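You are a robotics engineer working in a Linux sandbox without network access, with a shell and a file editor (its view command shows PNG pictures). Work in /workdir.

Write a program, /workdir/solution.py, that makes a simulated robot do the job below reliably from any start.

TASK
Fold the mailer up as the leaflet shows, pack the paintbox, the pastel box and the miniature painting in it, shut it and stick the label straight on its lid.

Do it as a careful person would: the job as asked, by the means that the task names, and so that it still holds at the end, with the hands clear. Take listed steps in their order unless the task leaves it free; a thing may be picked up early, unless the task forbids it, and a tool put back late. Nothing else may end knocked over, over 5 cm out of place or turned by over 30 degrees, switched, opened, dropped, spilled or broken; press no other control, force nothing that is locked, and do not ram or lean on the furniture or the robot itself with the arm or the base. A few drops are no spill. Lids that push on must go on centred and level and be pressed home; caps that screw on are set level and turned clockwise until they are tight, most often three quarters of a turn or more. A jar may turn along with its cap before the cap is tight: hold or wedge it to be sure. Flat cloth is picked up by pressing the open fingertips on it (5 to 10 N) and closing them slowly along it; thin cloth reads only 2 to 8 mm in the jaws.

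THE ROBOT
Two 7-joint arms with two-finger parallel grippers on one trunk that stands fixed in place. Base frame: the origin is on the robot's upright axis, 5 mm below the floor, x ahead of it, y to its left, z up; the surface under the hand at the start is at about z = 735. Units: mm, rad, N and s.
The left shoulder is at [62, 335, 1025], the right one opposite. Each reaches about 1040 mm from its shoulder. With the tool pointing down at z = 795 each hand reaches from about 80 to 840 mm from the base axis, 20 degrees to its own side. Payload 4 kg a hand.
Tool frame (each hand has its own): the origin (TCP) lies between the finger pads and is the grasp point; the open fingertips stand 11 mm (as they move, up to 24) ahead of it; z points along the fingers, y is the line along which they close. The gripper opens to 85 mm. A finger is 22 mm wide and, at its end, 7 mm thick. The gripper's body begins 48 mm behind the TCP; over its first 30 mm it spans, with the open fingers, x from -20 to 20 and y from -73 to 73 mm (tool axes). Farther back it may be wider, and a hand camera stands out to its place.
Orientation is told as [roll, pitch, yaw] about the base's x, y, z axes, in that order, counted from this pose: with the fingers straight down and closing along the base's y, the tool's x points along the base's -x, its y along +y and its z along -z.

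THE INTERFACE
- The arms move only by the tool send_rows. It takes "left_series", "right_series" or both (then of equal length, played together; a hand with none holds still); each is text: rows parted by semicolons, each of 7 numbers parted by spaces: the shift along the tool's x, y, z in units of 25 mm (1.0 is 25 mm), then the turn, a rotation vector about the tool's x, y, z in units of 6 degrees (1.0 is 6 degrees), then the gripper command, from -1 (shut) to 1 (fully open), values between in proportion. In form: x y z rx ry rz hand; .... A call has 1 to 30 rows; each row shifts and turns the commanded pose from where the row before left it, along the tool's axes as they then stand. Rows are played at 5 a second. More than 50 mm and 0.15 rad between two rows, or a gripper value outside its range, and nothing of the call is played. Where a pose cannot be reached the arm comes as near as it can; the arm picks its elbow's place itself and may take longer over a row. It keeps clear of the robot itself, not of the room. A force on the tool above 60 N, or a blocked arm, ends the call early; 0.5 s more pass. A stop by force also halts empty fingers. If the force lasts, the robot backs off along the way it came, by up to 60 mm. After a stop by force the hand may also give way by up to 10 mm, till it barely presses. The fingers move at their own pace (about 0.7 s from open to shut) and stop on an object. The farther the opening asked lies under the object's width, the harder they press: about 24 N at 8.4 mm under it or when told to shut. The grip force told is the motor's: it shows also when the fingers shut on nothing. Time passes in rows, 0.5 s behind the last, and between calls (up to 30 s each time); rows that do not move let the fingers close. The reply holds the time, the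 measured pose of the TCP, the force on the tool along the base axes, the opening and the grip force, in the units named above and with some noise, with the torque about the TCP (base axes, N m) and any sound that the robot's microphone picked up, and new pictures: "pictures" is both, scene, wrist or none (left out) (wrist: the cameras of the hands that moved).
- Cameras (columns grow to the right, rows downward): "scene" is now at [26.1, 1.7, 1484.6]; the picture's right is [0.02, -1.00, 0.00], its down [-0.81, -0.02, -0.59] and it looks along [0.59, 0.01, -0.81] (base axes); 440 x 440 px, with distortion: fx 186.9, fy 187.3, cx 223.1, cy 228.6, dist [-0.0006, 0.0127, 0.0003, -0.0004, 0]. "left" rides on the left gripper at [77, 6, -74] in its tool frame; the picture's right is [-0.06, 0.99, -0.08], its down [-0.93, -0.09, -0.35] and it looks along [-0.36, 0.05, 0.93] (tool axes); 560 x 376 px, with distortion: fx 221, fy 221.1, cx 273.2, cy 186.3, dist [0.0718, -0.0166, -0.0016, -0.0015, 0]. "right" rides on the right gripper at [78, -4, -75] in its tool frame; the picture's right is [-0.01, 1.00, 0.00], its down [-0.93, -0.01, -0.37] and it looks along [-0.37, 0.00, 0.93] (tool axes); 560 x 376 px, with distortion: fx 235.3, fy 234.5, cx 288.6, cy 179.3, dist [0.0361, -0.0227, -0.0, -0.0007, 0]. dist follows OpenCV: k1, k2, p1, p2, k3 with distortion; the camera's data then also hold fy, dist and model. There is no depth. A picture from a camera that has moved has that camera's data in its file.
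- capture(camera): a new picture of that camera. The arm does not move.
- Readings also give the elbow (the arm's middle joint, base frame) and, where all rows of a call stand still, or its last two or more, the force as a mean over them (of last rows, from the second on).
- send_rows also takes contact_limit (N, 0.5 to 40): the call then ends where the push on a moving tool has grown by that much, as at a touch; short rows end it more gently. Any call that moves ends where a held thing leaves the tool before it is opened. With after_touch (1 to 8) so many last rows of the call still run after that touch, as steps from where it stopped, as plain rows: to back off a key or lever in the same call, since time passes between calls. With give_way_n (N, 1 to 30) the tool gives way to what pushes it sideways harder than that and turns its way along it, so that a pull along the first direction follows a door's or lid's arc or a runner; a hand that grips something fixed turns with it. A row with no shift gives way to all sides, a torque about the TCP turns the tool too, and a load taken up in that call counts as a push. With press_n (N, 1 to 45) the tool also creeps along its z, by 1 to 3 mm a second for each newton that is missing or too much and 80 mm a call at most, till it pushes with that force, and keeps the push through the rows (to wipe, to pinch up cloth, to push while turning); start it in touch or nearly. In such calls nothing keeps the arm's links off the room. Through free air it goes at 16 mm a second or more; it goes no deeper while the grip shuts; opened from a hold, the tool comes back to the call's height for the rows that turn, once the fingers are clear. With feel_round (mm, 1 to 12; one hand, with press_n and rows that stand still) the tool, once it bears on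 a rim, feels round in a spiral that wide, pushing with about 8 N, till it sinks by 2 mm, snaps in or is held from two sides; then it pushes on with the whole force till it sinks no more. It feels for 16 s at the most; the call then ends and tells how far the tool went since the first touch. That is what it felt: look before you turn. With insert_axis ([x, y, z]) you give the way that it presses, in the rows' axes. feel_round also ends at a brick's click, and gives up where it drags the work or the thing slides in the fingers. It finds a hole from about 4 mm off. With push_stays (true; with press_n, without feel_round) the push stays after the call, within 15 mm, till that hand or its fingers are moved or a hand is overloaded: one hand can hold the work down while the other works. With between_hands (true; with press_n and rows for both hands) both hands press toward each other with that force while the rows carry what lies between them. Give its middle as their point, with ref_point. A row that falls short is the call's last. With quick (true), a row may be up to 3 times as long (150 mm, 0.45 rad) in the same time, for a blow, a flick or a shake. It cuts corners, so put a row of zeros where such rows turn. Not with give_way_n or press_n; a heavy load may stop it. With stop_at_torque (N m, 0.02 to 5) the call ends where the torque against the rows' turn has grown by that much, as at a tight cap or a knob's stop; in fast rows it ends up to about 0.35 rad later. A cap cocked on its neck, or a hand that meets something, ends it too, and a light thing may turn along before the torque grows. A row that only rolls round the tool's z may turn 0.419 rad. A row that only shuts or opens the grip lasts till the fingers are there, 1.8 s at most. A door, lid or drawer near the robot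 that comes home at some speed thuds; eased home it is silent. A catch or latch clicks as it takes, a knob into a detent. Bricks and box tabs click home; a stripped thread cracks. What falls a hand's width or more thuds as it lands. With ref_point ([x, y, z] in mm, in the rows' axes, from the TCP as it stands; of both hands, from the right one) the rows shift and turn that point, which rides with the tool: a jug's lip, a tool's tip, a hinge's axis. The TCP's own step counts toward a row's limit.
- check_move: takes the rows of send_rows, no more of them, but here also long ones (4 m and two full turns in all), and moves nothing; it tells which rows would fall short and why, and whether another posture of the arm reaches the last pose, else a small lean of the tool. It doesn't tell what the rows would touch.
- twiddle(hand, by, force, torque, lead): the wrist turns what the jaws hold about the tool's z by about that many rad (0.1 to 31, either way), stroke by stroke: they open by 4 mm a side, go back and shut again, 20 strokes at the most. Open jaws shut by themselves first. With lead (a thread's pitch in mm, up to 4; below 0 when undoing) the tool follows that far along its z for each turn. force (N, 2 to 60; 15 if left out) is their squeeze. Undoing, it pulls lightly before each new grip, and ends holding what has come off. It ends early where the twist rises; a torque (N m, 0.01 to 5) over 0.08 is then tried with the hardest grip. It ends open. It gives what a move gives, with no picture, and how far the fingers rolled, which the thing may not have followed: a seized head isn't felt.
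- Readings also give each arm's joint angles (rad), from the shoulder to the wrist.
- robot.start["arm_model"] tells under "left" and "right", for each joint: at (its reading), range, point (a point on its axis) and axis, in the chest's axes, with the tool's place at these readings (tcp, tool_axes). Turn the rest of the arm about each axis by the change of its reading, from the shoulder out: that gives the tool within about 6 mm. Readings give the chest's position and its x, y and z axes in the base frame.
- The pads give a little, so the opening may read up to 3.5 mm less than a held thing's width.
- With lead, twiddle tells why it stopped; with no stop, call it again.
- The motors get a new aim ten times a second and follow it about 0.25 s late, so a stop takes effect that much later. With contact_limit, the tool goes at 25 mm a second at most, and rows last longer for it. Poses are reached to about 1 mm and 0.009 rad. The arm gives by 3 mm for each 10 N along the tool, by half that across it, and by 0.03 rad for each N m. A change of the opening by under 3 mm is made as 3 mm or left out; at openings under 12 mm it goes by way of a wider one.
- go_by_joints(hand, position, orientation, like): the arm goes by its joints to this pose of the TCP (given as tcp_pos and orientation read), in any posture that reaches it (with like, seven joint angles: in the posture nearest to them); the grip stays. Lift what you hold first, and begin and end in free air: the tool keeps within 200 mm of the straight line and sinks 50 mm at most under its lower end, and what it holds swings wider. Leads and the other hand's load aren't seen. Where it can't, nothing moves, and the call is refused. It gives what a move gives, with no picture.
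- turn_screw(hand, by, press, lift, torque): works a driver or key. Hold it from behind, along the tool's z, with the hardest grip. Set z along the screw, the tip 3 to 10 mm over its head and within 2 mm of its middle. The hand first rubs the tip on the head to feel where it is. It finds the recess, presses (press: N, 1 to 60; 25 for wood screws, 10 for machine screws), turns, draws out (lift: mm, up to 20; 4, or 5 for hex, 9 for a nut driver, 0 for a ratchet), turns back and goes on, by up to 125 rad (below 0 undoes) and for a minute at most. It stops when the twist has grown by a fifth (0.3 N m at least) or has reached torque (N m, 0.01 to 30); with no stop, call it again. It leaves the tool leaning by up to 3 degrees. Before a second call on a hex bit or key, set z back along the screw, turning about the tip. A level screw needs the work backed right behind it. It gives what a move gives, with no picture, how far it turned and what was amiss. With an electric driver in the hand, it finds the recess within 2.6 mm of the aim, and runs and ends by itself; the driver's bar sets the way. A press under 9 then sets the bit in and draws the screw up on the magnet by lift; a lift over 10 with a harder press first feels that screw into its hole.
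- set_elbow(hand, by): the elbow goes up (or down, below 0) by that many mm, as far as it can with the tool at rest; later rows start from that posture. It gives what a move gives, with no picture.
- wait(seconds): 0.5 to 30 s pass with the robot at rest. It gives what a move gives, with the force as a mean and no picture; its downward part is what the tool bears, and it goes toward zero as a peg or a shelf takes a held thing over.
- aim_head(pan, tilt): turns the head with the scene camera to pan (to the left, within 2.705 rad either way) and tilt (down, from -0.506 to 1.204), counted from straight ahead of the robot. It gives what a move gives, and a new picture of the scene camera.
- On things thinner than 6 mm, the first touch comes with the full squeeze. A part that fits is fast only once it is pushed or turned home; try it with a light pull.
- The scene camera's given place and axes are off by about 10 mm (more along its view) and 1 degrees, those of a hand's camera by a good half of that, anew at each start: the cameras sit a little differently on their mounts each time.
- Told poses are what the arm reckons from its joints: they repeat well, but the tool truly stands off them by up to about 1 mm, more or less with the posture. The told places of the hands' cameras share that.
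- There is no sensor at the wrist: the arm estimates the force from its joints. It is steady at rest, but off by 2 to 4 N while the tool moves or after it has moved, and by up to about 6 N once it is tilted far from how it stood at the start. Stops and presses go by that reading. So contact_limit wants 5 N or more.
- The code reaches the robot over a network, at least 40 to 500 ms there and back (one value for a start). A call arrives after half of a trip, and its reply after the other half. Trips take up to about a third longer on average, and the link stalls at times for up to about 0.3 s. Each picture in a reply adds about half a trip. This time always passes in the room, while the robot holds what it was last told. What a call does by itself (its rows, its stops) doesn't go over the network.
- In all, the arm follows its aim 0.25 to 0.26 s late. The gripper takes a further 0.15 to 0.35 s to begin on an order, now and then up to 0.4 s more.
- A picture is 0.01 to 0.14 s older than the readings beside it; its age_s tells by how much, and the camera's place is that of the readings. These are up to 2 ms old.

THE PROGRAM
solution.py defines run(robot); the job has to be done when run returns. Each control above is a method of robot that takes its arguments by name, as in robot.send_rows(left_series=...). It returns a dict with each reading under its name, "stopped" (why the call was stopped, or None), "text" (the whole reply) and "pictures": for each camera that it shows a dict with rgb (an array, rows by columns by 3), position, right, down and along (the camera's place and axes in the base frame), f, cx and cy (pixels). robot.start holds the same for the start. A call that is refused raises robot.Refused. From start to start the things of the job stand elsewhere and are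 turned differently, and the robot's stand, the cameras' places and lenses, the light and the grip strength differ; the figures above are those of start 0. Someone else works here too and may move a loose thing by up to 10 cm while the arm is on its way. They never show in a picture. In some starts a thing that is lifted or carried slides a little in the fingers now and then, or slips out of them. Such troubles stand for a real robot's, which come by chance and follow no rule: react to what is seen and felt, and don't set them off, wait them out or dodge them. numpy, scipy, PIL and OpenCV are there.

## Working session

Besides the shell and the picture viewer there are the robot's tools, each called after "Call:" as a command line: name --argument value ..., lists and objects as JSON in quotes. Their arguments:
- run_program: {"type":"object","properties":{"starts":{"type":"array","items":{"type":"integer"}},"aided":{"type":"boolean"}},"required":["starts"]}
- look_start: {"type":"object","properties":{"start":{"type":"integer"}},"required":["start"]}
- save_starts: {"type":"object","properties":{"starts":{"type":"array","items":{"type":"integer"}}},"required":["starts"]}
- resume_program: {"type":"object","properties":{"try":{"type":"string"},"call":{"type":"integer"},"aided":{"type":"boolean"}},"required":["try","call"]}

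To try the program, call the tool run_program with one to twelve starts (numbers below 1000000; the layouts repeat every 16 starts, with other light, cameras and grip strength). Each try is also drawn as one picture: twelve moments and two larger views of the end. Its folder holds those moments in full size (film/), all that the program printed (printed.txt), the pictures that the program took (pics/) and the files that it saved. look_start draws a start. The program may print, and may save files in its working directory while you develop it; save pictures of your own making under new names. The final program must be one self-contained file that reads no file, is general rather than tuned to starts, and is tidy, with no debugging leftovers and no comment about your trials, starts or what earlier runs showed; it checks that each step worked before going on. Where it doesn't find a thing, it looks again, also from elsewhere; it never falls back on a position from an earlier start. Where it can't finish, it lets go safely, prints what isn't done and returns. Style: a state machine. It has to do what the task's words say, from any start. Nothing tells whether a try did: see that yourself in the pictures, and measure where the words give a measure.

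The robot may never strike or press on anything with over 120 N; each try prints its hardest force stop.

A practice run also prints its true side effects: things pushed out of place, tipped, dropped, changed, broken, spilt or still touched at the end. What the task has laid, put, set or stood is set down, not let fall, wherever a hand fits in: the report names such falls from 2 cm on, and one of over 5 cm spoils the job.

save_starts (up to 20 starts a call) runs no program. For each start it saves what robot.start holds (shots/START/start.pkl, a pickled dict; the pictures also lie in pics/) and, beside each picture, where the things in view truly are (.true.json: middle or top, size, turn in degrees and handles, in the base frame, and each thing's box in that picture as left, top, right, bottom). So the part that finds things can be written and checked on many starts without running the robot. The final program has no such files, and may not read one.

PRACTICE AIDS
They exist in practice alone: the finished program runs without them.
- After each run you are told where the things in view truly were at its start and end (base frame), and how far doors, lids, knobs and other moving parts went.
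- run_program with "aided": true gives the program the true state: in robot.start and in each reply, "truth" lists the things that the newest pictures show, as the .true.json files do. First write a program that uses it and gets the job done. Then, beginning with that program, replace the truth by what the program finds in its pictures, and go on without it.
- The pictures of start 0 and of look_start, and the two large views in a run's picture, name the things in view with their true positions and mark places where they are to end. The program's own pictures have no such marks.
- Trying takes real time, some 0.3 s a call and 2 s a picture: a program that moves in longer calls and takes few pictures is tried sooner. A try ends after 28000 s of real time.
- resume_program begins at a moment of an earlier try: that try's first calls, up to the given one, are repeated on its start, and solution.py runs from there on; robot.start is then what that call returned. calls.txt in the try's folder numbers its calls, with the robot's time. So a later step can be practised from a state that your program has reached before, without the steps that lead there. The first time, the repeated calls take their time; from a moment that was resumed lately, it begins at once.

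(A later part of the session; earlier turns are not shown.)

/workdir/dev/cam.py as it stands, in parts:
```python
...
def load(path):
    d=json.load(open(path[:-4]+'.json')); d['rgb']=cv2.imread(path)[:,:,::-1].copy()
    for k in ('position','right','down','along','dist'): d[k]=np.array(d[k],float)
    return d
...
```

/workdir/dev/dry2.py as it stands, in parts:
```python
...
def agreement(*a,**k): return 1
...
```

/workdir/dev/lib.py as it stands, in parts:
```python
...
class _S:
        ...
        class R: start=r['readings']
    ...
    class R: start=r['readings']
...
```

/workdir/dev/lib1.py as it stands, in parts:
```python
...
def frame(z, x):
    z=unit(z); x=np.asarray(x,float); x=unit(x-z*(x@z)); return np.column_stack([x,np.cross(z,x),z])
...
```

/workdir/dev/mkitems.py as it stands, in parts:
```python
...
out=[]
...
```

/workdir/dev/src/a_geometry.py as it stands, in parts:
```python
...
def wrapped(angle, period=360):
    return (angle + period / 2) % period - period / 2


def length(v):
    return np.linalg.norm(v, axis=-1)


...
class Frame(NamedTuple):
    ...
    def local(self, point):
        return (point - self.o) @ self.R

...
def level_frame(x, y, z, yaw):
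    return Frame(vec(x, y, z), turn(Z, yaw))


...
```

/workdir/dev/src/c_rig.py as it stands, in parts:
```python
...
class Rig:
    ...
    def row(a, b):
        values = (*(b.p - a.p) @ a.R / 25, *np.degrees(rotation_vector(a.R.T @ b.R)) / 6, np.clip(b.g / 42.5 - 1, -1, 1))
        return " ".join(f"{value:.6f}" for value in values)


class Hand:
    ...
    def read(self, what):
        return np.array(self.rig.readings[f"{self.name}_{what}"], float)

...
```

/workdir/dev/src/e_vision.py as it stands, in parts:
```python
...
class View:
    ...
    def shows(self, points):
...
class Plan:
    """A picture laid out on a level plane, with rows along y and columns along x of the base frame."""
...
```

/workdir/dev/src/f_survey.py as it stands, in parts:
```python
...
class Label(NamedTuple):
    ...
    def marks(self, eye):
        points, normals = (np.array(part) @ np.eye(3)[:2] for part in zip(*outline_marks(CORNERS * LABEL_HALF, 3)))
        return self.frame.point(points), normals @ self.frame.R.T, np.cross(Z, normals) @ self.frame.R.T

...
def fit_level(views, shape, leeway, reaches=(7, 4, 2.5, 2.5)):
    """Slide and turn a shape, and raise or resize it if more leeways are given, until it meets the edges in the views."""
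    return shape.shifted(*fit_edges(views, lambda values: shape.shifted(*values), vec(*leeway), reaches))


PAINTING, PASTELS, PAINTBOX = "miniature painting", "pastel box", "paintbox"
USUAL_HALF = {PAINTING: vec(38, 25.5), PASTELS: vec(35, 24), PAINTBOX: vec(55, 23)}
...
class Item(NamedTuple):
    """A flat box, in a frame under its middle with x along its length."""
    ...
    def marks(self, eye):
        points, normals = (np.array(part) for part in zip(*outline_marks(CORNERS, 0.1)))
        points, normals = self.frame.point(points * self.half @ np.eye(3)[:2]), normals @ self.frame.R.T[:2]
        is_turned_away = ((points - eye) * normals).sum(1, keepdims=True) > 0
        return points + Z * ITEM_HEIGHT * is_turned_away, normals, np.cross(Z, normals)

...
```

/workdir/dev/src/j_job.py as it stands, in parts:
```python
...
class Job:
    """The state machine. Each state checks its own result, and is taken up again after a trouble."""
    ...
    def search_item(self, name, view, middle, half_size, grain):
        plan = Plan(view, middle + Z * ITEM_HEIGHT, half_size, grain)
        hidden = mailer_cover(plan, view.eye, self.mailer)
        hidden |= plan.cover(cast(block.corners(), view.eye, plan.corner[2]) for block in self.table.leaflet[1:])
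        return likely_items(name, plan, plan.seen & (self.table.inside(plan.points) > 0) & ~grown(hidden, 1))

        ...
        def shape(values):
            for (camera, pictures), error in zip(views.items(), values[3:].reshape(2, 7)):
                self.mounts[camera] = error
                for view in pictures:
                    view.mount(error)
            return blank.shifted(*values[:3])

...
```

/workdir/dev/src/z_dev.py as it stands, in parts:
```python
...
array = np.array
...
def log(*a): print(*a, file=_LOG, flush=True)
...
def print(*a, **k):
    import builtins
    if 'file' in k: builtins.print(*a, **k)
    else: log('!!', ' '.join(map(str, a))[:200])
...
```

View /tmp/m.png

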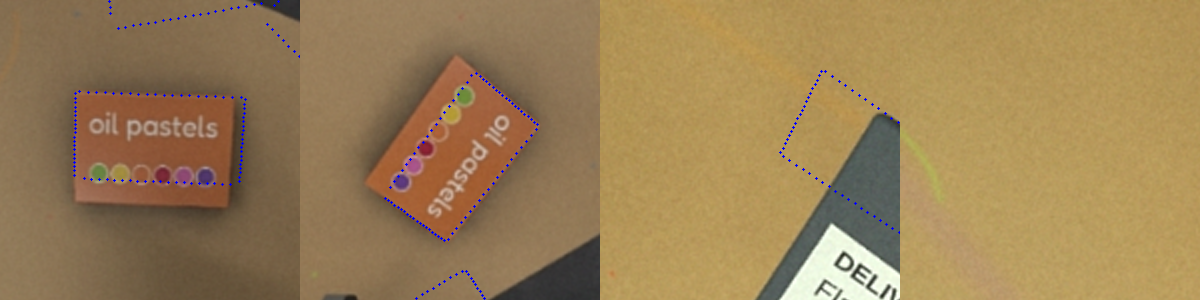

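```bash
cd /workdir && sed -n '/^class Edges/,$p' dev/src/e_vision.py; cat dev/mkitems.py dev/titems.py | cut -c1-240
```

```text
class Edges:
    """The edges that a picture shows near the marks of a shape."""

    def __init__(self, view, shape, reach):
        marks = shape.marks(view.eye)
        self.view = view
        self.sought = np.flatnonzero(shape.telling(view.eye) & view.shows(marks[0]))
        pixels, ways = view.across(*(part[self.sought] for part in marks))
        offsets, is_edge = view.nearest_edges(pixels, ways, reach, shape.is_white)
        self.found, self.ways = self.sought[is_edge], ways[is_edge]
        self.pixels = (pixels + ways * offsets[:, None])[is_edge]

    def misses(self, shape):
        return ((self.view.project(shape.marks(self.view.eye)[0][self.found]) - self.pixels) * self.ways).sum(1)


def fit_edges(views, shape_of, leeway, reaches=(7, 4, 2.5, 2.5)):
    """The parameters, expected within their leeway of zero, for which a shape best meets the edges in the views.
    Each view may also turn a little, by the play in the arm's joints."""
    def arranged(values):
        for view, play in zip(views, values[len(leeway):].reshape(-1, 3)):
            view.play = play.copy()
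        return shape_of(values[:len(leeway)])

    def residuals(values, edges, tolerance):
        shape = arranged(values)
        misses = np.concatenate([seen.misses(shape) for seen in edges])
        return np.append(np.sign(misses) * np.sqrt(np.log1p((misses / tolerance) ** 2)), values / scale)

    scale = np.append(leeway, [0.08] * 3 * len(views))
    values = np.zeros(len(scale))
    for reach in reaches:
        shape = arranged(values)
        edges = [Edges(view, shape, reach) for view in views]
        values = least_squares(residuals, values, x_scale=scale, max_nfev=12, xtol=1e-3, ftol=1e-4, args=(edges, reach / 4)).x
    arranged(values)
    return values[:len(leeway)]


def tally(views, shape, tolerance, chosen=None):
    """How many of a shape's marks the views should show as edges, and how many of them they show in place."""
    sought = met = 0
    for edges in (Edges(view, shape, tolerance + 1.2) for view in views):
        sought += len(edges.sought) if chosen is None else chosen[edges.sought].sum()
        met += ((abs(edges.misses(shape)) < tolerance) & (chosen is None or chosen[edges.found])).sum()
    return sought, met


def agreement(views, shape, chosen=None, tolerance=1.3):
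    """The share of a shape's edges that the views show in place; low too where they show hardly any."""
    sought, met = tally(views, shape, tolerance, chosen)
    return met / (sought + 3)


def evidence(views, tolerance, shape):
    sought, met = tally(views, shape, tolerance)
    return met - 0.4 * sought


exec(open('/workdir/dev/lib.py').read())
import os
out=[]
for d in sorted(os.listdir('/workdir/runs')):
    if not(d[:3]>='060' and os.path.exists(f'/workdir/runs/{d}/shots.txt') and open(f'/workdir/runs/{d}/log.txt').readline().startswith('== SURVEY')): continue
    try: S=shots(d)
    except Exception as e: print(d,repr(e)[:60]); continue
    seen=set()
    for v,r in S:
        j=r['job']
        if not j.get('table') or not np.any(j['mounts']['left']) or not np.any(j['mounts']['scene']): continue
        z=j['table'].frame.o[2]
        for name in USUAL_HALF:
            T=r['truth'].get(name)
            if not T or T['tilt']>3 or T['centre'][2]>z+13 or T['centre'][2]<z or length(j['mailer'].frame.o-T['centre'])<70: continue
            key=(r['camera'],name,tuple(np.round(np.array(T['centre'])/5)),T['yaw'])
            if key in seen: continue
            if r['camera']=='scene' or (225<v.eye[2]-z<255 and length(v.frame.local(vec(*T['centre']))[:2])<110):
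                seen.add(key); v.rgb=v.rgb.astype(np.uint8); v.smooth=None
                out.append((d,r['n'],r['camera'],name,v,j['mailer'],j['table'],T))
pickle.dump(out,open('/tmp/IT.pkl','wb')); print(len(out),sum(o[2]=='scene' for o in out))
exec(open('/workdir/dev/lib.py').read())
D=pickle.load(open('/tmp/IT.pkl','rb')); E=[]
for d,n,cam,name,v,mailer,table,T in D:
    if (cam=='scene')!=(sys.argv[1]=='scene'): continue
    v.rgb=v.rgb.astype(np.float32); v.smooth=cv2.GaussianBlur(v.rgb,(0,0),0.6)
    j=Job.__new__(Job); j.mailer,j.table=mailer,table; f=level_frame(*T['centre'][:2],table.frame.o[2],T['yaw'])
    if cam=='scene': items=[next(j.search_item(name,v,table.frame.o,(460,720),4),None)]
    else: items=list(filter(None,(fit_item(v,g) for g in j.search_item(name,v,f.o+(7,-9,0),(180,180),2.5)))) or [None]
    for o in items[1:]:
        if length(o.frame.o-f.o)>10: print(d,n,name,'also',f.local(o.frame.o),o.half*2,round(agreement([v],o,tolerance=2),2))
    vis=v.shows(Item(f,USUAL_HALF[name]).marks(v.eye)[0]).mean().round(2)
    v.rgb=v.rgb.astype(np.uint8); v.smooth=None; item=items[0]
    if not item: print(d,n,cam,name,'NONE',vis); continue
    e=np.r_[f.local(item.frame.o)[:2],wrapped(item.frame.yaw-f.yaw,180),item.half*2-T['size'][:2]]; E.append(e)
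    if (length(e[:2])>32 if cam=='scene' else (abs(e)>(7,4,5,14,6)).any()): print(d,n,cam,name,e,vis)
print(len(E),np.percentile(abs(np.array(E)),[50,95],axis=0).ravel())
```

```bash
cd /workdir && sed -n '/def nearest_edges/,/^$/p' dev/src/e_vision.py; sed -i "s/out.append((d,r\['n'\],r\['camera'\],name,v,j\['mailer'\],j\['table'\],T))/out.append((d,r['n'],r['camera'],name,v,j['mailer'],(j['table'],j['label']),T))/" dev/mkitems.py; sed -i 's/for d,n,cam,name,v,mailer,table,T in D/for d,n,cam,name,v,mailer,(table,label),T in D/; s/j.mailer,j.table=mailer,table;/j.mailer,j.table,j.label=mailer,table,label;/' dev/titems.py; time python3 dev/mkitems.py; cat > /tmp/t.py <<'E'
exec(open('/workdir/dev/lib.py').read())
D=pickle.load(open('/tmp/IT.pkl','rb')); out=[]
for d,n,cam,name,v,mailer,(table,label),T in D:
    if cam=='scene': continue
    v.rgb=v.rgb.astype(np.float32); v.smooth=cv2.GaussianBlur(v.rgb,(0,0),0.6)
    j=Job.__new__(Job); j.mailer,j.table,j.label=mailer,table,label; f=level_frame(*T['centre'][:2],table.frame.o[2],T['yaw'])
    G=list(j.search_item(name,v,f.o+(7,-9,0),(180,180),2.5)); v.rgb=v.rgb.astype(np.uint8); v.smooth=None
    out.append((d,n,name,v,f,T,G))
pickle.dump(out,open('/tmp/IG.pkl','wb'))
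for nm in USUAL_HALF:
    E=np.array([np.r_[f.local(g.frame.o)[:2],wrapped(g.frame.yaw-f.yaw,180),np.array(T['size'][:2])/2-g.half] for d,n,name,v,f,T,G in out if name==nm for g in G if length(g.frame.o-f.o)<30])
    print(nm,len(E),np.percentile(abs(E),[50,95,100],axis=0))
E
python3 /tmp/t.py
```

```text
    def nearest_edges(self, pixels, ways, reach, of_white):
        """How far along each way white ends, or else the ground's colour begins, and whether that is clear."""
        offsets = np.arange(-reach - 1, reach + 1.1, 0.5)
        lines = pixels[:, None] + ways[:, None] * offsets[:, None]
        profile = sum(self.colours(lines + ways[:, None, ::-1] * (aside, -aside)) for aside in (-1, 0, 1)) / 3
        if of_white or not len(profile):
            profile = whiteness(profile)
        else:
            ratios = np.log((profile + 12) / (np.median(profile[:, -1], 0) + 12))
            contrast = length(ratios - 0.7 * ratios.mean(-1, keepdims=True))
            profile = 35 * np.tanh(contrast / np.clip(0.8 * np.median(contrast[:, 0]), 0.1, 0.3)) ** 2
        steps, least = profile[:, :-3] - profile[:, 3:], np.maximum(5, 0.11 * profile.max(1))
        offsets = offsets[:-3] + 0.75
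        best = 1 + (steps * np.exp(-0.7 * (offsets / reach) ** 2))[:, 1:-1].argmax(1)
        before, peak, after = (steps[np.arange(len(steps)), best + k] for k in (-1, 0, 1))
        is_edge = (peak >= np.maximum(before, after)) & (peak > least)
        return offsets[best] + 0.25 * (after - before) / np.maximum(2 * peak - before - after, 1e-6), is_edge

597 235
miniature painting 407 [[ 4.4  2.   3.   2.   1.5]
 [19.   9.9 85.7  2.5  2. ]
 [27.2 12.2 90.   2.5  2. ]]
pastel box 157 [[ 1.1  1.   1.   0.5  0.5]
 [14.   4.5 15.6  2.5  1.5]
 [21.1 20.5 90.   2.5  1.5]]
paintbox 269 [[ 7.5  2.5  2.   2.5  1. ]
 [26.   7.3 10.   4.   1.5]
 [29.6 14.7 44.   4.   1.5]]
real	1m49.520s
user	1m32.134s
sys	0m5.512s
```

```bash
cd /workdir && cat > /tmp/t.py <<'E'
exec(open('/workdir/dev/lib.py').read())
D=pickle.load(open('/tmp/IG.pkl','rb')); R={nm:[] for nm in USUAL_HALF}; C=[]
for d,n,name,v,f,T,G in D:
    if not G: continue
    v.rgb=v.rgb.astype(np.float32); v.smooth=cv2.GaussianBlur(v.rgb,(0,0),0.6); g=G[0]; row=[]
    for it in [g]+[fit_level([v],g,(8,8,5,*lw),re) for lw,re in (((4,3),(14,7,4)),((2,1),(14,7,4)),((2,1),(7,4,3)),((2,1),(4,3)),((1,.5),(14,7,4)),((1,.5),(7,4,3)))]:
        row.append(np.r_[f.local(it.frame.o)[:2],wrapped(it.frame.yaw-f.yaw,180),it.half*2-T['size'][:2],agreement([v],it,tolerance=2),abs(it.half/g.half-1).max()])
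    if v.shows(Item(f,USUAL_HALF[name]).marks(v.eye)[0]).mean()>.8: R[name].append((d,n,row))
    if name==PASTELS:
        p=Plan(v,f.o+Z*16,(120,120),2.5); L=np.log(p.rgb+12.); top=(abs(f.local(p.points)[...,:2])<(33,22)).all(-1)&p.seen
        c=L[top]-np.median(L[p.seen],0); C.append((d,n,np.median(c[:,0]-c[:,1]),np.median(c[:,0]-c[:,2]),np.median(c[:,0]),(c[:,0]-c[:,1]<-.05).mean(),(c[:,0]-c[:,1]<-.1).mean()))
    v.rgb=v.smooth=None
pickle.dump(R,open('/tmp/IR.pkl','wb'))
for nm in R:
    A=np.array([r for _,_,r in R[nm]]); print(nm,len(A))
    for k in range(A.shape[1]): print('  ',k,np.percentile(abs(A[:,k,:5]),[95,100],axis=0).ravel(),'bad',(abs(A[:,k,:5])>(7,4,5,14,6)).any(1).sum(),'minagr %.2f'%A[:,k,5].min())
print(np.percentile([c[2:] for c in C],[0,2,10,50,90,98,100],axis=0).T.round(2).tolist())
E
python3 /tmp/t.py
```

```text
Traceback (most recent call last):
  File "/tmp/t.py", line 5, in <module>
    v.rgb=v.rgb.astype(np.float32); v.smooth=cv2.GaussianBlur(v.rgb,(0,0),0.6); g=G[0]; row=[]
          ^^^^^^^^^^^^
AttributeError: 'NoneType' object has no attribute 'astype'
```

```bash
cd /workdir && sed -i 's/    v.rgb=v.smooth=None/    v.rgb=v.rgb.astype(np.uint8); v.smooth=None/' /tmp/t.py; python3 /tmp/t.py
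```

```text
miniature painting 140
   0 [ 3.1  3.3  5.   5.   4.  17.4  5.4 89.   5.   4. ] bad 7 minagr 0.14
   1 [ 1.4  1.9  0.6  2.2  1.7 12.7  3.  89.5 26.3  4.8] bad 2 minagr 0.72
   2 [ 1.4  1.9  0.6  2.2  1.6 15.3  2.6 89.5 26.2  3.5] bad 2 minagr 0.66
   3 [ 1.6  2.   0.6  2.3  1.7 15.4 12.3 89.8  5.1  3.1] bad 3 minagr 0.37
   4 [ 1.6  2.1  0.7  2.3  1.8 15.8  9.2 89.9  5.1  5.1] bad 3 minagr 0.18
   5 [ 1.5  1.9  0.6  2.2  1.3 15.5 12.6 89.7  4.2  3. ] bad 2 minagr 0.40
   6 [ 1.6  2.   0.6  2.3  1.4 15.5 12.6 89.7  5.   3.3] bad 3 minagr 0.40
pastel box 105
   0 [  3.5   3.4   3.    5.    3.   39.7 188.3  73.    5.    3. ] bad 4 minagr 0.11
   1 [  2.    2.3   0.8   2.6   2.5  46.7 191.4  74.5   8.1  11.8] bad 2 minagr 0.22
   2 [  1.9   2.2   0.8   2.5   2.5  47.2 191.7  74.1   4.8   3.4] bad 1 minagr 0.27
   3 [  1.9   2.1   0.8   2.6   2.4  43.6 188.1  70.2   5.2   3.2] bad 1 minagr 0.22
   4 [  2.    2.2   0.8   3.    2.4  42.9 188.   75.7   5.1   3.3] bad 1 minagr 0.15
   5 [  1.9   2.1   0.9   2.4   2.3  47.4 190.7  74.    5.    3.2] bad 1 minagr 0.26
   6 [  1.9   2.1   0.8   2.4   2.3  43.5 188.3  70.1   5.    3.2] bad 1 minagr 0.18
paintbox 100
   0 [4.3 2.8 5.  8.  3.  5.4 4.6 5.  8.  3. ] bad 2 minagr 0.14
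   1 [1.7 1.2 0.5 1.6 1.7 2.9 2.2 0.7 2.2 3.8] bad 0 minagr 0.77
   2 [1.7 1.2 0.5 1.5 1.6 2.9 2.2 0.7 2.1 3.8] bad 0 minagr 0.76
   3 [3.5 1.3 0.5 7.2 1.7 4.8 2.2 0.7 8.1 3.7] bad 0 minagr 0.69
   4 [4.3 1.3 0.5 7.9 1.7 5.6 2.2 0.7 8.1 3.7] bad 0 minagr 0.66
   5 [1.7 1.3 0.5 1.3 1.6 2.9 2.1 0.8 1.7 3.5] bad 0 minagr 0.76
   6 [4.1 1.3 0.5 8.  1.5 4.8 2.2 0.7 8.  3.7] bad 0 minagr 0.70
[[-0.06, -0.04, 0.03, 0.18, 0.31, 0.42, 0.45], [-0.09, -0.06, 0.02, 0.39, 0.84, 0.98, 1.02], [0.06, 0.12, 0.16, 0.38, 0.51, 0.6, 0.64], [0.0, 0.0, 0.01, 0.05, 0.33, 0.46, 0.54], [0.0, 0.0, 0.01, 0.03, 0.25, 0.37, 0.42]]
```

```bash
cd /workdir && wc -l dev/src/* && cat dev/src/f_survey.py
```

```text
   188 dev/src/a_geometry.py
   171 dev/src/b_arm.py
   233 dev/src/c_rig.py
   158 dev/src/d_mailer.py
   164 dev/src/e_vision.py
   278 dev/src/f_survey.py
   249 dev/src/g_moves.py
   149 dev/src/h_plan.py
   823 dev/src/j_job.py
    83 dev/src/z_dev.py
  2496 total
# ---------------------------------------------------------------- finding things

LABEL_HALF = vec(50, 47.5)
FEEDER_HEIGHT = 75
CORNERS = np.array([(-1, -1), (1, -1), (1, 1), (-1, 1)], float)


def grown(mask, cells):
    return ndimage.distance_transform_edt(~mask) <= cells if mask.any() else mask


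def patches(mask, least=0):
    """The connected parts of a mask, largest first."""
    labels, count = ndimage.label(mask)
    areas = np.bincount(labels.ravel())
    return [labels == k for k in sorted(range(1, count + 1), key=lambda k: -areas[k]) if areas[k] >= least]


def bounding_frame(points):
    """The least rectangle round level points: its middle's frame, turned by under 45 degrees, and its half size."""
    yaw = wrapped(cv2.minAreaRect(points[:, :2].astype(np.float32))[2], 90)
    local = points @ turn(Z, yaw)
    return level_frame(*turn(Z, yaw) @ (local.max(0) + local.min(0)) / 2, yaw), np.ptp(local, axis=0)[:2] / 2


def tint(rgb):
    """Two numbers for a colour that do not change with its brightness."""
    logs = np.log(rgb + 12)
    return np.stack([logs[..., 0] - logs[..., 1], (logs[..., 0] + logs[..., 1] - 2 * logs[..., 2]) / 1.7], -1)


def mailer_cover(plan, eye, mailer):
    outlines = [frame.point(panel.outline @ np.eye(3)[:2]) for frame, panel in zip(mailer.panel_frames(), PANELS.values())]
    return plan.cover(cast(outline, eye, plan.corner[2]) for outline in outlines)


def find_mailer(view, guess, yaws):
    """Search a picture for a mailer that is folded like a guess, in any place and turned from it by any of some yaws."""
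    height = guess.frame.o[2] + CARD
    plan = Plan(view, vec(560, 0, height), (640, 900), 6)
    white = np.log(np.maximum(whiteness(plan.rgb), 0) + 25)
    white = np.where(plan.seen, white, np.median(white[plan.seen])).astype(np.float32)
    best = (-np.inf,)
    for yaw in yaws:
        shape = guess.shifted(0, 0, yaw)
        points, normals, _ = (part[shape.telling(view.eye)] for part in shape.marks(view.eye))
        stencil = np.zeros((151, 151), np.float32)
        for offset in (-12, -6, 6, 12):
            cells = 75.5 + (cast(points + offset * normals, view.eye, height) - guess.frame.o)[:, :2] / plan.grain
            columns, rows = np.clip(cells, 0, 150).astype(int).T
            np.add.at(stencil, (rows, columns), -np.sign(offset))
        _, score, _, cell = cv2.minMaxLoc(cv2.filter2D(white, -1, stencil))
        best = max(best, (score, yaw, cell))
    return guess._replace(frame=level_frame(*plan.point(best[2]) - Z * CARD, guess.frame.yaw + best[1]))


def fit_mailer(views, guess, creases):
    """Slide and turn a mailer and bend some of its creases, until it meets the edges in the views."""
    def shape(values):
        return guess.shifted(*values[:3]).bent({name: guess.angle(name) + value for name, value in zip(creases, values[3:])})

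    return shape(fit_edges(views, shape, vec(8, 8, 3, *[5] * len(creases)), (14, 8, 4, 2.5)))


def track_mailer(views, guess, creases):
    """Fit a mailer to the views, and search the whole range of each crease whose panels then are not where they seem."""
    best = fit_mailer(views, guess, creases)
    if length(best.frame.o - guess.frame.o) > 10:
        best = fit_mailer(views, guess._replace(frame=best.frame), creases)
    for crease in (name for name in PANELS if name in creases):
        chosen = np.array([hangs_on(name, crease) for name in PANELS])[RIM.panels]
        if agreement(views, best, chosen) < 0.55:
            angles = range(-20, 101 if crease in (FRONT, BACK) else 125, 4)
            other = max((best.bent({crease: angle}) for angle in angles), key=partial(evidence, views, 3))
            if abs(other.angle(crease) - best.angle(crease)) > 4:
                other = fit_mailer(views, other, creases)
                if tally(views, other, 1.3, chosen)[1] > tally(views, best, 1.3, chosen)[1] + 8:
                    best = max(best, other, key=partial(evidence, views, 1.3))
    return best


class Table(NamedTuple):
    """The table top, in a frame with x toward the wall, and the leaflet that stands on it."""
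    frame: Frame
    half: np.ndarray
    leaflet: list

    def inside(self, points):
        return (self.half - abs(self.frame.local(points)[..., :2])).min(-1)

    def top(self):
        return Block(self.frame, (*-self.half - 20, -700), (*self.half + 20, 0))

    def fixtures(self):
        wall = Block(self.frame, (self.half[0] + 10, -2000, -700), (self.half[0] + 500, 2000, 1500))
        return [wall] + self.leaflet


def table_mask(plan, blank):
    """Where a plan shows the same colour as round the blank."""
    colours, brightness = tint(cv2.GaussianBlur(plan.rgb, (0, 0), 1)), plan.rgb.sum(-1)
    ring = grown(blank, 60 / plan.grain) & ~grown(blank, 15 / plan.grain) & plan.seen
    white = np.median(colours[blank & plan.seen], 0)
    wood = np.median(colours[ring], 0) - white
    share = (colours - white) @ wood / (wood @ wood)
    aside = length(colours - white - share[..., None] * wood)
    return (share > 0.55) & (aside < 0.06 + 0.2 * length(wood)) & (brightness > 0.4 * np.median(brightness[ring])) & plan.seen


def find_table(view, mailer):
    plan = Plan(view, vec(660, 0, mailer.frame.o[2]), (520, 1000), 4)
    blank = mailer_cover(plan, view.eye, mailer)
    wood = ndimage.binary_opening(table_mask(plan, blank), iterations=2)
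    frame, half = bounding_frame(plan.points[wood & patches(wood | grown(blank, 4))[0]])
    local = frame.local(plan.points)
    is_pale = plan.rgb.min(-1) > 0.45 * plan.rgb.max(-1)
    covered = (abs(local[..., :2]) < half - 20).all(-1) & is_pale & ~wood & ~grown(blank, 4) & plan.seen
    stands = patches(ndimage.binary_opening(covered, np.ones((7, 7))), least=30000 / plan.grain ** 2)
    return Table(frame, half, [block for patch in stands for block in leaflet_blocks(frame, local[patch])])


def leaflet_blocks(table, hidden):
    """Steps that enclose the leaning leaflet, from the part of the table that it hides."""
    def raggedness(yaw):
        depths = hidden @ turn(Z, yaw)[:, 0]
        return np.percentile(depths, 12) - np.percentile(depths, 0.2)

    yaw = min(range(-30, 31), key=raggedness)
    depths, widths, _ = (hidden @ turn(Z, yaw)).T
    front = np.percentile(depths, 0.2) - 6
    foot = widths[depths < front + 50]
    return [Block(table.times(level_frame(0, 0, 0, yaw)), (front + setback, foot.min() - 8, 0), (front + 205, foot.max() + 8, height))
            for setback, height in ((0, 70), (25, 140), (50, 210), (75, 275))]


class Label(NamedTuple):
    """A flat label, in a frame with y toward the head of its text."""
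    frame: Frame
    is_white = True

    def marks(self, eye):
        points, normals = (np.array(part) @ np.eye(3)[:2] for part in zip(*outline_marks(CORNERS * LABEL_HALF, 3)))
        return self.frame.point(points), normals @ self.frame.R.T, np.cross(Z, normals) @ self.frame.R.T

    def telling(self, eye):
        return True

    def shifted(self, x, y, yaw, z=0):
        return Label(self.frame.times(level_frame(x, y, z, yaw)))

    def feeder(self):
        return [Block(self.frame, (-62, -25, -FEEDER_HEIGHT), (62, 97, 2)), Block(self.frame, (-50, -48, -3), (50, 48, 2))]


def find_label(view, mailer, table):
    """Search a picture for the white label, and tell by the dark feeder under it which way it faces."""
    plan = Plan(view, vec(580, 0, table.frame.o[2] + FEEDER_HEIGHT), (440, 800), 2.5)
    blank = mailer_cover(plan, view.eye, mailer)
    free = ~grown(blank, 2) & plan.seen & (table.inside(plan.points) > -90)
    white = np.log(ndimage.grey_closing(plan.rgb.min(-1), 5) + 20)
    white[~free] = np.median(white[free])
    is_off_table = table.inside(cast(plan.points, view.eye, table.frame.o[2])) < 0
    darkness = ~(table_mask(plan, blank) | is_off_table) - np.log(plan.rgb.max(-1) + 20)
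    offsets = np.stack(np.meshgrid(*[np.arange(-34, 35) * plan.grain] * 2), -1)
    found = []
    for yaw in range(0, 90, 5):
        beyond = abs(offsets @ turn(Z, yaw)[:2, :2]).max(-1) - LABEL_HALF.mean()
        paper, border = abs(beyond + 10) < 10, abs(beyond - 5) < 5
        contrasts = cv2.filter2D(white, -1, paper / paper.sum() - border / border.sum())
        _, contrast, _, cell = cv2.minMaxLoc(contrasts, free.astype(np.uint8))
        for facing in range(yaw, 360, 90):
            label = Label(level_frame(*plan.point(cell), facing))
            feeder, sheet = (plan.cover([cast(block.corners(), view.eye, plan.corner[2])]) for block in label.feeder())
            beside = grown(feeder | sheet, 8) & ~feeder & ~sheet
            found.append((contrast + darkness[feeder & ~sheet].mean() - darkness[beside].mean(), label))
    return max(found, key=lambda entry: entry[0])[1]


def printed_share(view, middle):
    """How much of the level patch round a point is taken by fine dark print."""
    brightness = Plan(view, middle, (32, 32), 1.5).rgb.sum(-1)
    return (brightness < 0.92 * ndimage.grey_closing(brightness, 7)).mean()


def fit_level(views, shape, leeway, reaches=(7, 4, 2.5, 2.5)):
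    """Slide and turn a shape, and raise or resize it if more leeways are given, until it meets the edges in the views."""
    return shape.shifted(*fit_edges(views, lambda values: shape.shifted(*values), vec(*leeway), reaches))


PAINTING, PASTELS, PAINTBOX = "miniature painting", "pastel box", "paintbox"
USUAL_HALF = {PAINTING: vec(38, 25.5), PASTELS: vec(35, 24), PAINTBOX: vec(55, 23)}
ITEM_HEIGHT = 16


class Item(NamedTuple):
    """A flat box, in a frame under its middle with x along its length."""
    frame: Frame
    half: np.ndarray
    is_white = False

    def marks(self, eye):
        points, normals = (np.array(part) for part in zip(*outline_marks(CORNERS, 0.1)))
        points, normals = self.frame.point(points * self.half @ np.eye(3)[:2]), normals @ self.frame.R.T[:2]
        is_turned_away = ((points - eye) * normals).sum(1, keepdims=True) > 0
        return points + Z * ITEM_HEIGHT * is_turned_away, normals, np.cross(Z, normals)

    def telling(self, eye):
        return True

    def shifted(self, x, y, yaw, longer=0, wider=0):
        return Item(self.frame.times(level_frame(x, y, 0, yaw)), self.half + (longer, wider))

    def moved(self, shift):
        return Item(Frame(self.frame.o + shift, self.frame.R), self.half)

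    def block(self):
        return Block(self.frame, (*-self.half, 0), (*self.half, ITEM_HEIGHT + 1))


def best_rectangle(plan, half, figure, colour, allowed):
    """The rectangle that is most filled with a figure and a colour, and has least of the figure round it: score, yaw and cell."""
    offsets = np.stack(np.meshgrid(*[np.arange(-round(80 / plan.grain), round(80 / plan.grain) + 1) * plan.grain] * 2), -1)
    best = (-np.inf,)
    for yaw in range(0, 180, 6):
        beyond = (abs(offsets @ turn(Z, yaw)[:2, :2]) - half).max(-1)
        top, border = (part / part.sum() for part in (beyond < 0, abs(beyond - 7) < 7))
        scores = cv2.filter2D(figure, -1, top - border) + cv2.filter2D(colour, -1, top)
        _, score, _, cell = cv2.minMaxLoc(scores, allowed.astype(np.uint8))
        best = max(best, (score, yaw, cell))
    return best


def likely_items(name, plan, ground):
    """What looks like an item on the ground of a plan, best first: found by size and colours, and placed by its outline."""
    if not ground.any():
        return
    logs = np.log(plan.rgb + 12.0, dtype=float)
    logs = np.where(ground[..., None], logs, np.median(logs[ground], 0))
    coarse = ndimage.median_filter(logs[::round(20 / plan.grain), ::round(20 / plan.grain)], (15, 15, 1))
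    red, green, blue = np.moveaxis(logs - cv2.resize(coarse, logs.shape[1::-1]), -1, 0) * ground
    odd = np.minimum(1, np.hypot(red - green, green - blue) / 0.35 + np.maximum(abs(green) - 0.2, 0) / 0.4)
    teal, purple = (red - green < -0.3) & (red < -0.1), (blue - green > 0.35) & (red - green > 0.05)
    orange = ((red - green > 0.08) | (red - blue > 0.3)) & (blue - green < 0.1)
    by_purple_stripe = grown(ndimage.distance_transform_edt(purple) > 7 / plan.grain, 26 / plan.grain)
    colour = {PAINTING: 2.5 * purple - teal - 0.8 * orange,
              PASTELS: 0.15 + 0.6 * orange - 2.0 * by_purple_stripe - purple - 3.0 * teal,
              PAINTBOX: 1.0 * teal - orange}[name]
    figure = np.tanh((np.hypot(red - green, green - blue) + 0.2 * abs(green)) / 0.2) ** 2
    for _ in range(4):
        score, _, cell = best_rectangle(plan, USUAL_HALF[name], odd, colour, ground)
        if score < 0.4:
            return
        near = length(plan.points - plan.point(cell)) < 38
        _, yaw, cell = best_rectangle(plan, USUAL_HALF[name], figure, 0 * colour, near)
        item = Item(level_frame(*plan.point(cell) - Z * ITEM_HEIGHT, yaw), USUAL_HALF[name])
        top = (abs(item.frame.local(plan.points)[..., :2]) < item.half).all(-1)
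        if colour[top].mean() > 0.05:
            yield item
        ground = ground & ~near & ~grown(top, 15 / plan.grain)


def fit_item(view, guess):
    """An item as it meets the edges in a close view, or None if they are not the edges of such a thing."""
    item = fit_level([view], guess, (8, 8, 5, 4, 3), (14, 7, 4))
    return item if agreement([view], item, tolerance=2) > 0.5 and abs(item.half / guess.half - 1).max() < 0.18 else None


def shows_in_mailer(name, view, mailer):
    """Whether enough of an item's colour is to be seen between the mailer's walls."""
    plan = Plan(view, mailer.frame.point((0, 0, 65)), (120, 120), 2)
    logs = np.log(plan.rgb[(abs(mailer.frame.local(plan.points)[..., :2]) < (84, 50)).all(-1)] + 12)
    red, green, blue = (logs - np.median(logs, 0)).T
    is_coloured, least_share = {PAINTING: ((blue - green > 0.2) & (red - green > 0.05), 0.03),
                                PASTELS: ((red - green > 0.15) & (blue - green < -0.1), 0.07),
                                PAINTBOX: (red - green < -0.2, 0.03)}[name]
    return is_coloured.mean() > least_share
```

```bash
cd /workdir && cat dev/titems.py; cat dev/mk.sh; cat dev/ed.py; cat dev/s.sh; cat dev/l.sh
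```

```text
exec(open('/workdir/dev/lib.py').read())
D=pickle.load(open('/tmp/IT.pkl','rb')); E=[]
for d,n,cam,name,v,mailer,(table,label),T in D:
    if (cam=='scene')!=(sys.argv[1]=='scene'): continue
    v.rgb=v.rgb.astype(np.float32); v.smooth=cv2.GaussianBlur(v.rgb,(0,0),0.6)
    j=Job.__new__(Job); j.mailer,j.table,j.label=mailer,table,label; f=level_frame(*T['centre'][:2],table.frame.o[2],T['yaw'])
    if cam=='scene': items=[next(j.search_item(name,v,table.frame.o,(460,720),4),None)]
    else: items=list(filter(None,(fit_item(v,g) for g in j.search_item(name,v,f.o+(7,-9,0),(180,180),2.5)))) or [None]
    for o in items[1:]:
        if length(o.frame.o-f.o)>10: print(d,n,name,'also',f.local(o.frame.o),o.half*2,round(agreement([v],o,tolerance=2),2))
    vis=v.shows(Item(f,USUAL_HALF[name]).marks(v.eye)[0]).mean().round(2)
    v.rgb=v.rgb.astype(np.uint8); v.smooth=None; item=items[0]
    if not item: print(d,n,cam,name,'NONE',vis); continue
    e=np.r_[f.local(item.frame.o)[:2],wrapped(item.frame.yaw-f.yaw,180),item.half*2-T['size'][:2]]; E.append(e)
    if (length(e[:2])>32 if cam=='scene' else (abs(e)>(7,4,5,14,6)).any()): print(d,n,cam,name,e,vis)
print(len(E),np.percentile(abs(np.array(E)),[50,95],axis=0).ravel())
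#!/bin/bash
# mk.sh [try call] < extra code;  V=1 for a log of every call
cd /workdir
if [ -n "$1" ]; then echo "_SAVED=r'''$(grep -h "^{'n': $2," runs/$1*/data.txt runs/$1*/shots.txt | head -1)'''" > /tmp/st.py; else echo "_SAVED='None'" > /tmp/st.py; fi
echo "_VERBOSE=${V:-1}" >> /tmp/st.py
cat dev/src/[a-z]_*.py /tmp/st.py - > solution.py; python3 -c "import ast;ast.parse(open('solution.py').read())"
import glob
def sub(p,*pairs):
    p=glob.glob('/workdir/dev/src/'+p+'*')[0]; s=open(p).read()
    for a,b in zip(pairs[::2],pairs[1::2]):
        assert s.count(a)==1,(p,a,s.count(a)); s=s.replace(a,b)
    open(p,'w').write(s)
def redef(p,name,new):
    """replace the def/class called name (any indent) by new text"""
    import ast
    p=glob.glob('/workdir/dev/src/'+p+'*')[0]; s=open(p).read(); L=s.split('\n')
    n=[x for x in ast.walk(ast.parse(s)) if isinstance(x,(ast.FunctionDef,ast.ClassDef)) and x.name==name]; assert len(n)==1,(name,len(n)); n=n[0]
    a=min([n.lineno]+[d.lineno for d in n.decorator_list])-1; b=n.end_lineno
    if not new:
        while b<len(L) and not L[b]: b+=1
    L[a:b]=new.strip('\n').split('\n') if new else []; open(p,'w').write('\n'.join(L))
#!/bin/bash
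# s.sh NNN : troubles and ends of all starts of a run
for d in /workdir/runs/$1_*; do echo "## ${d##*/}"; grep -v '^    \.' $d/log.txt | awk '/^==/{s=$2" "$3} /^!!|refused|Error/{print s": "$0} /^end/{print s" | "$0}' | sed 's/!! Trouble while[^:]*://' | cut -c1-${W:-150} | uniq; done
#!/bin/bash
# l.sh RUN FROMSTATE TOSTATE : state log
grep -v '^    \.' /workdir/runs/$1/log.txt | awk -v a="== $2" -v b="== $3" 'index($0,a)==1{p=1} index($0,b)==1{exit} p' | sed 's/  */ /g;s/\[ /[/g;s/ tilt0//;s/ cpu.*//;s/\.\]/]/;s/\. / /;s/!! Trouble while[^:]*:/!!/' | ( [ -z "$E" ] && sed 's/err\[[^]]*\] [-0-9.]*//' || cat ) | cut -c1-${W:-200}
```

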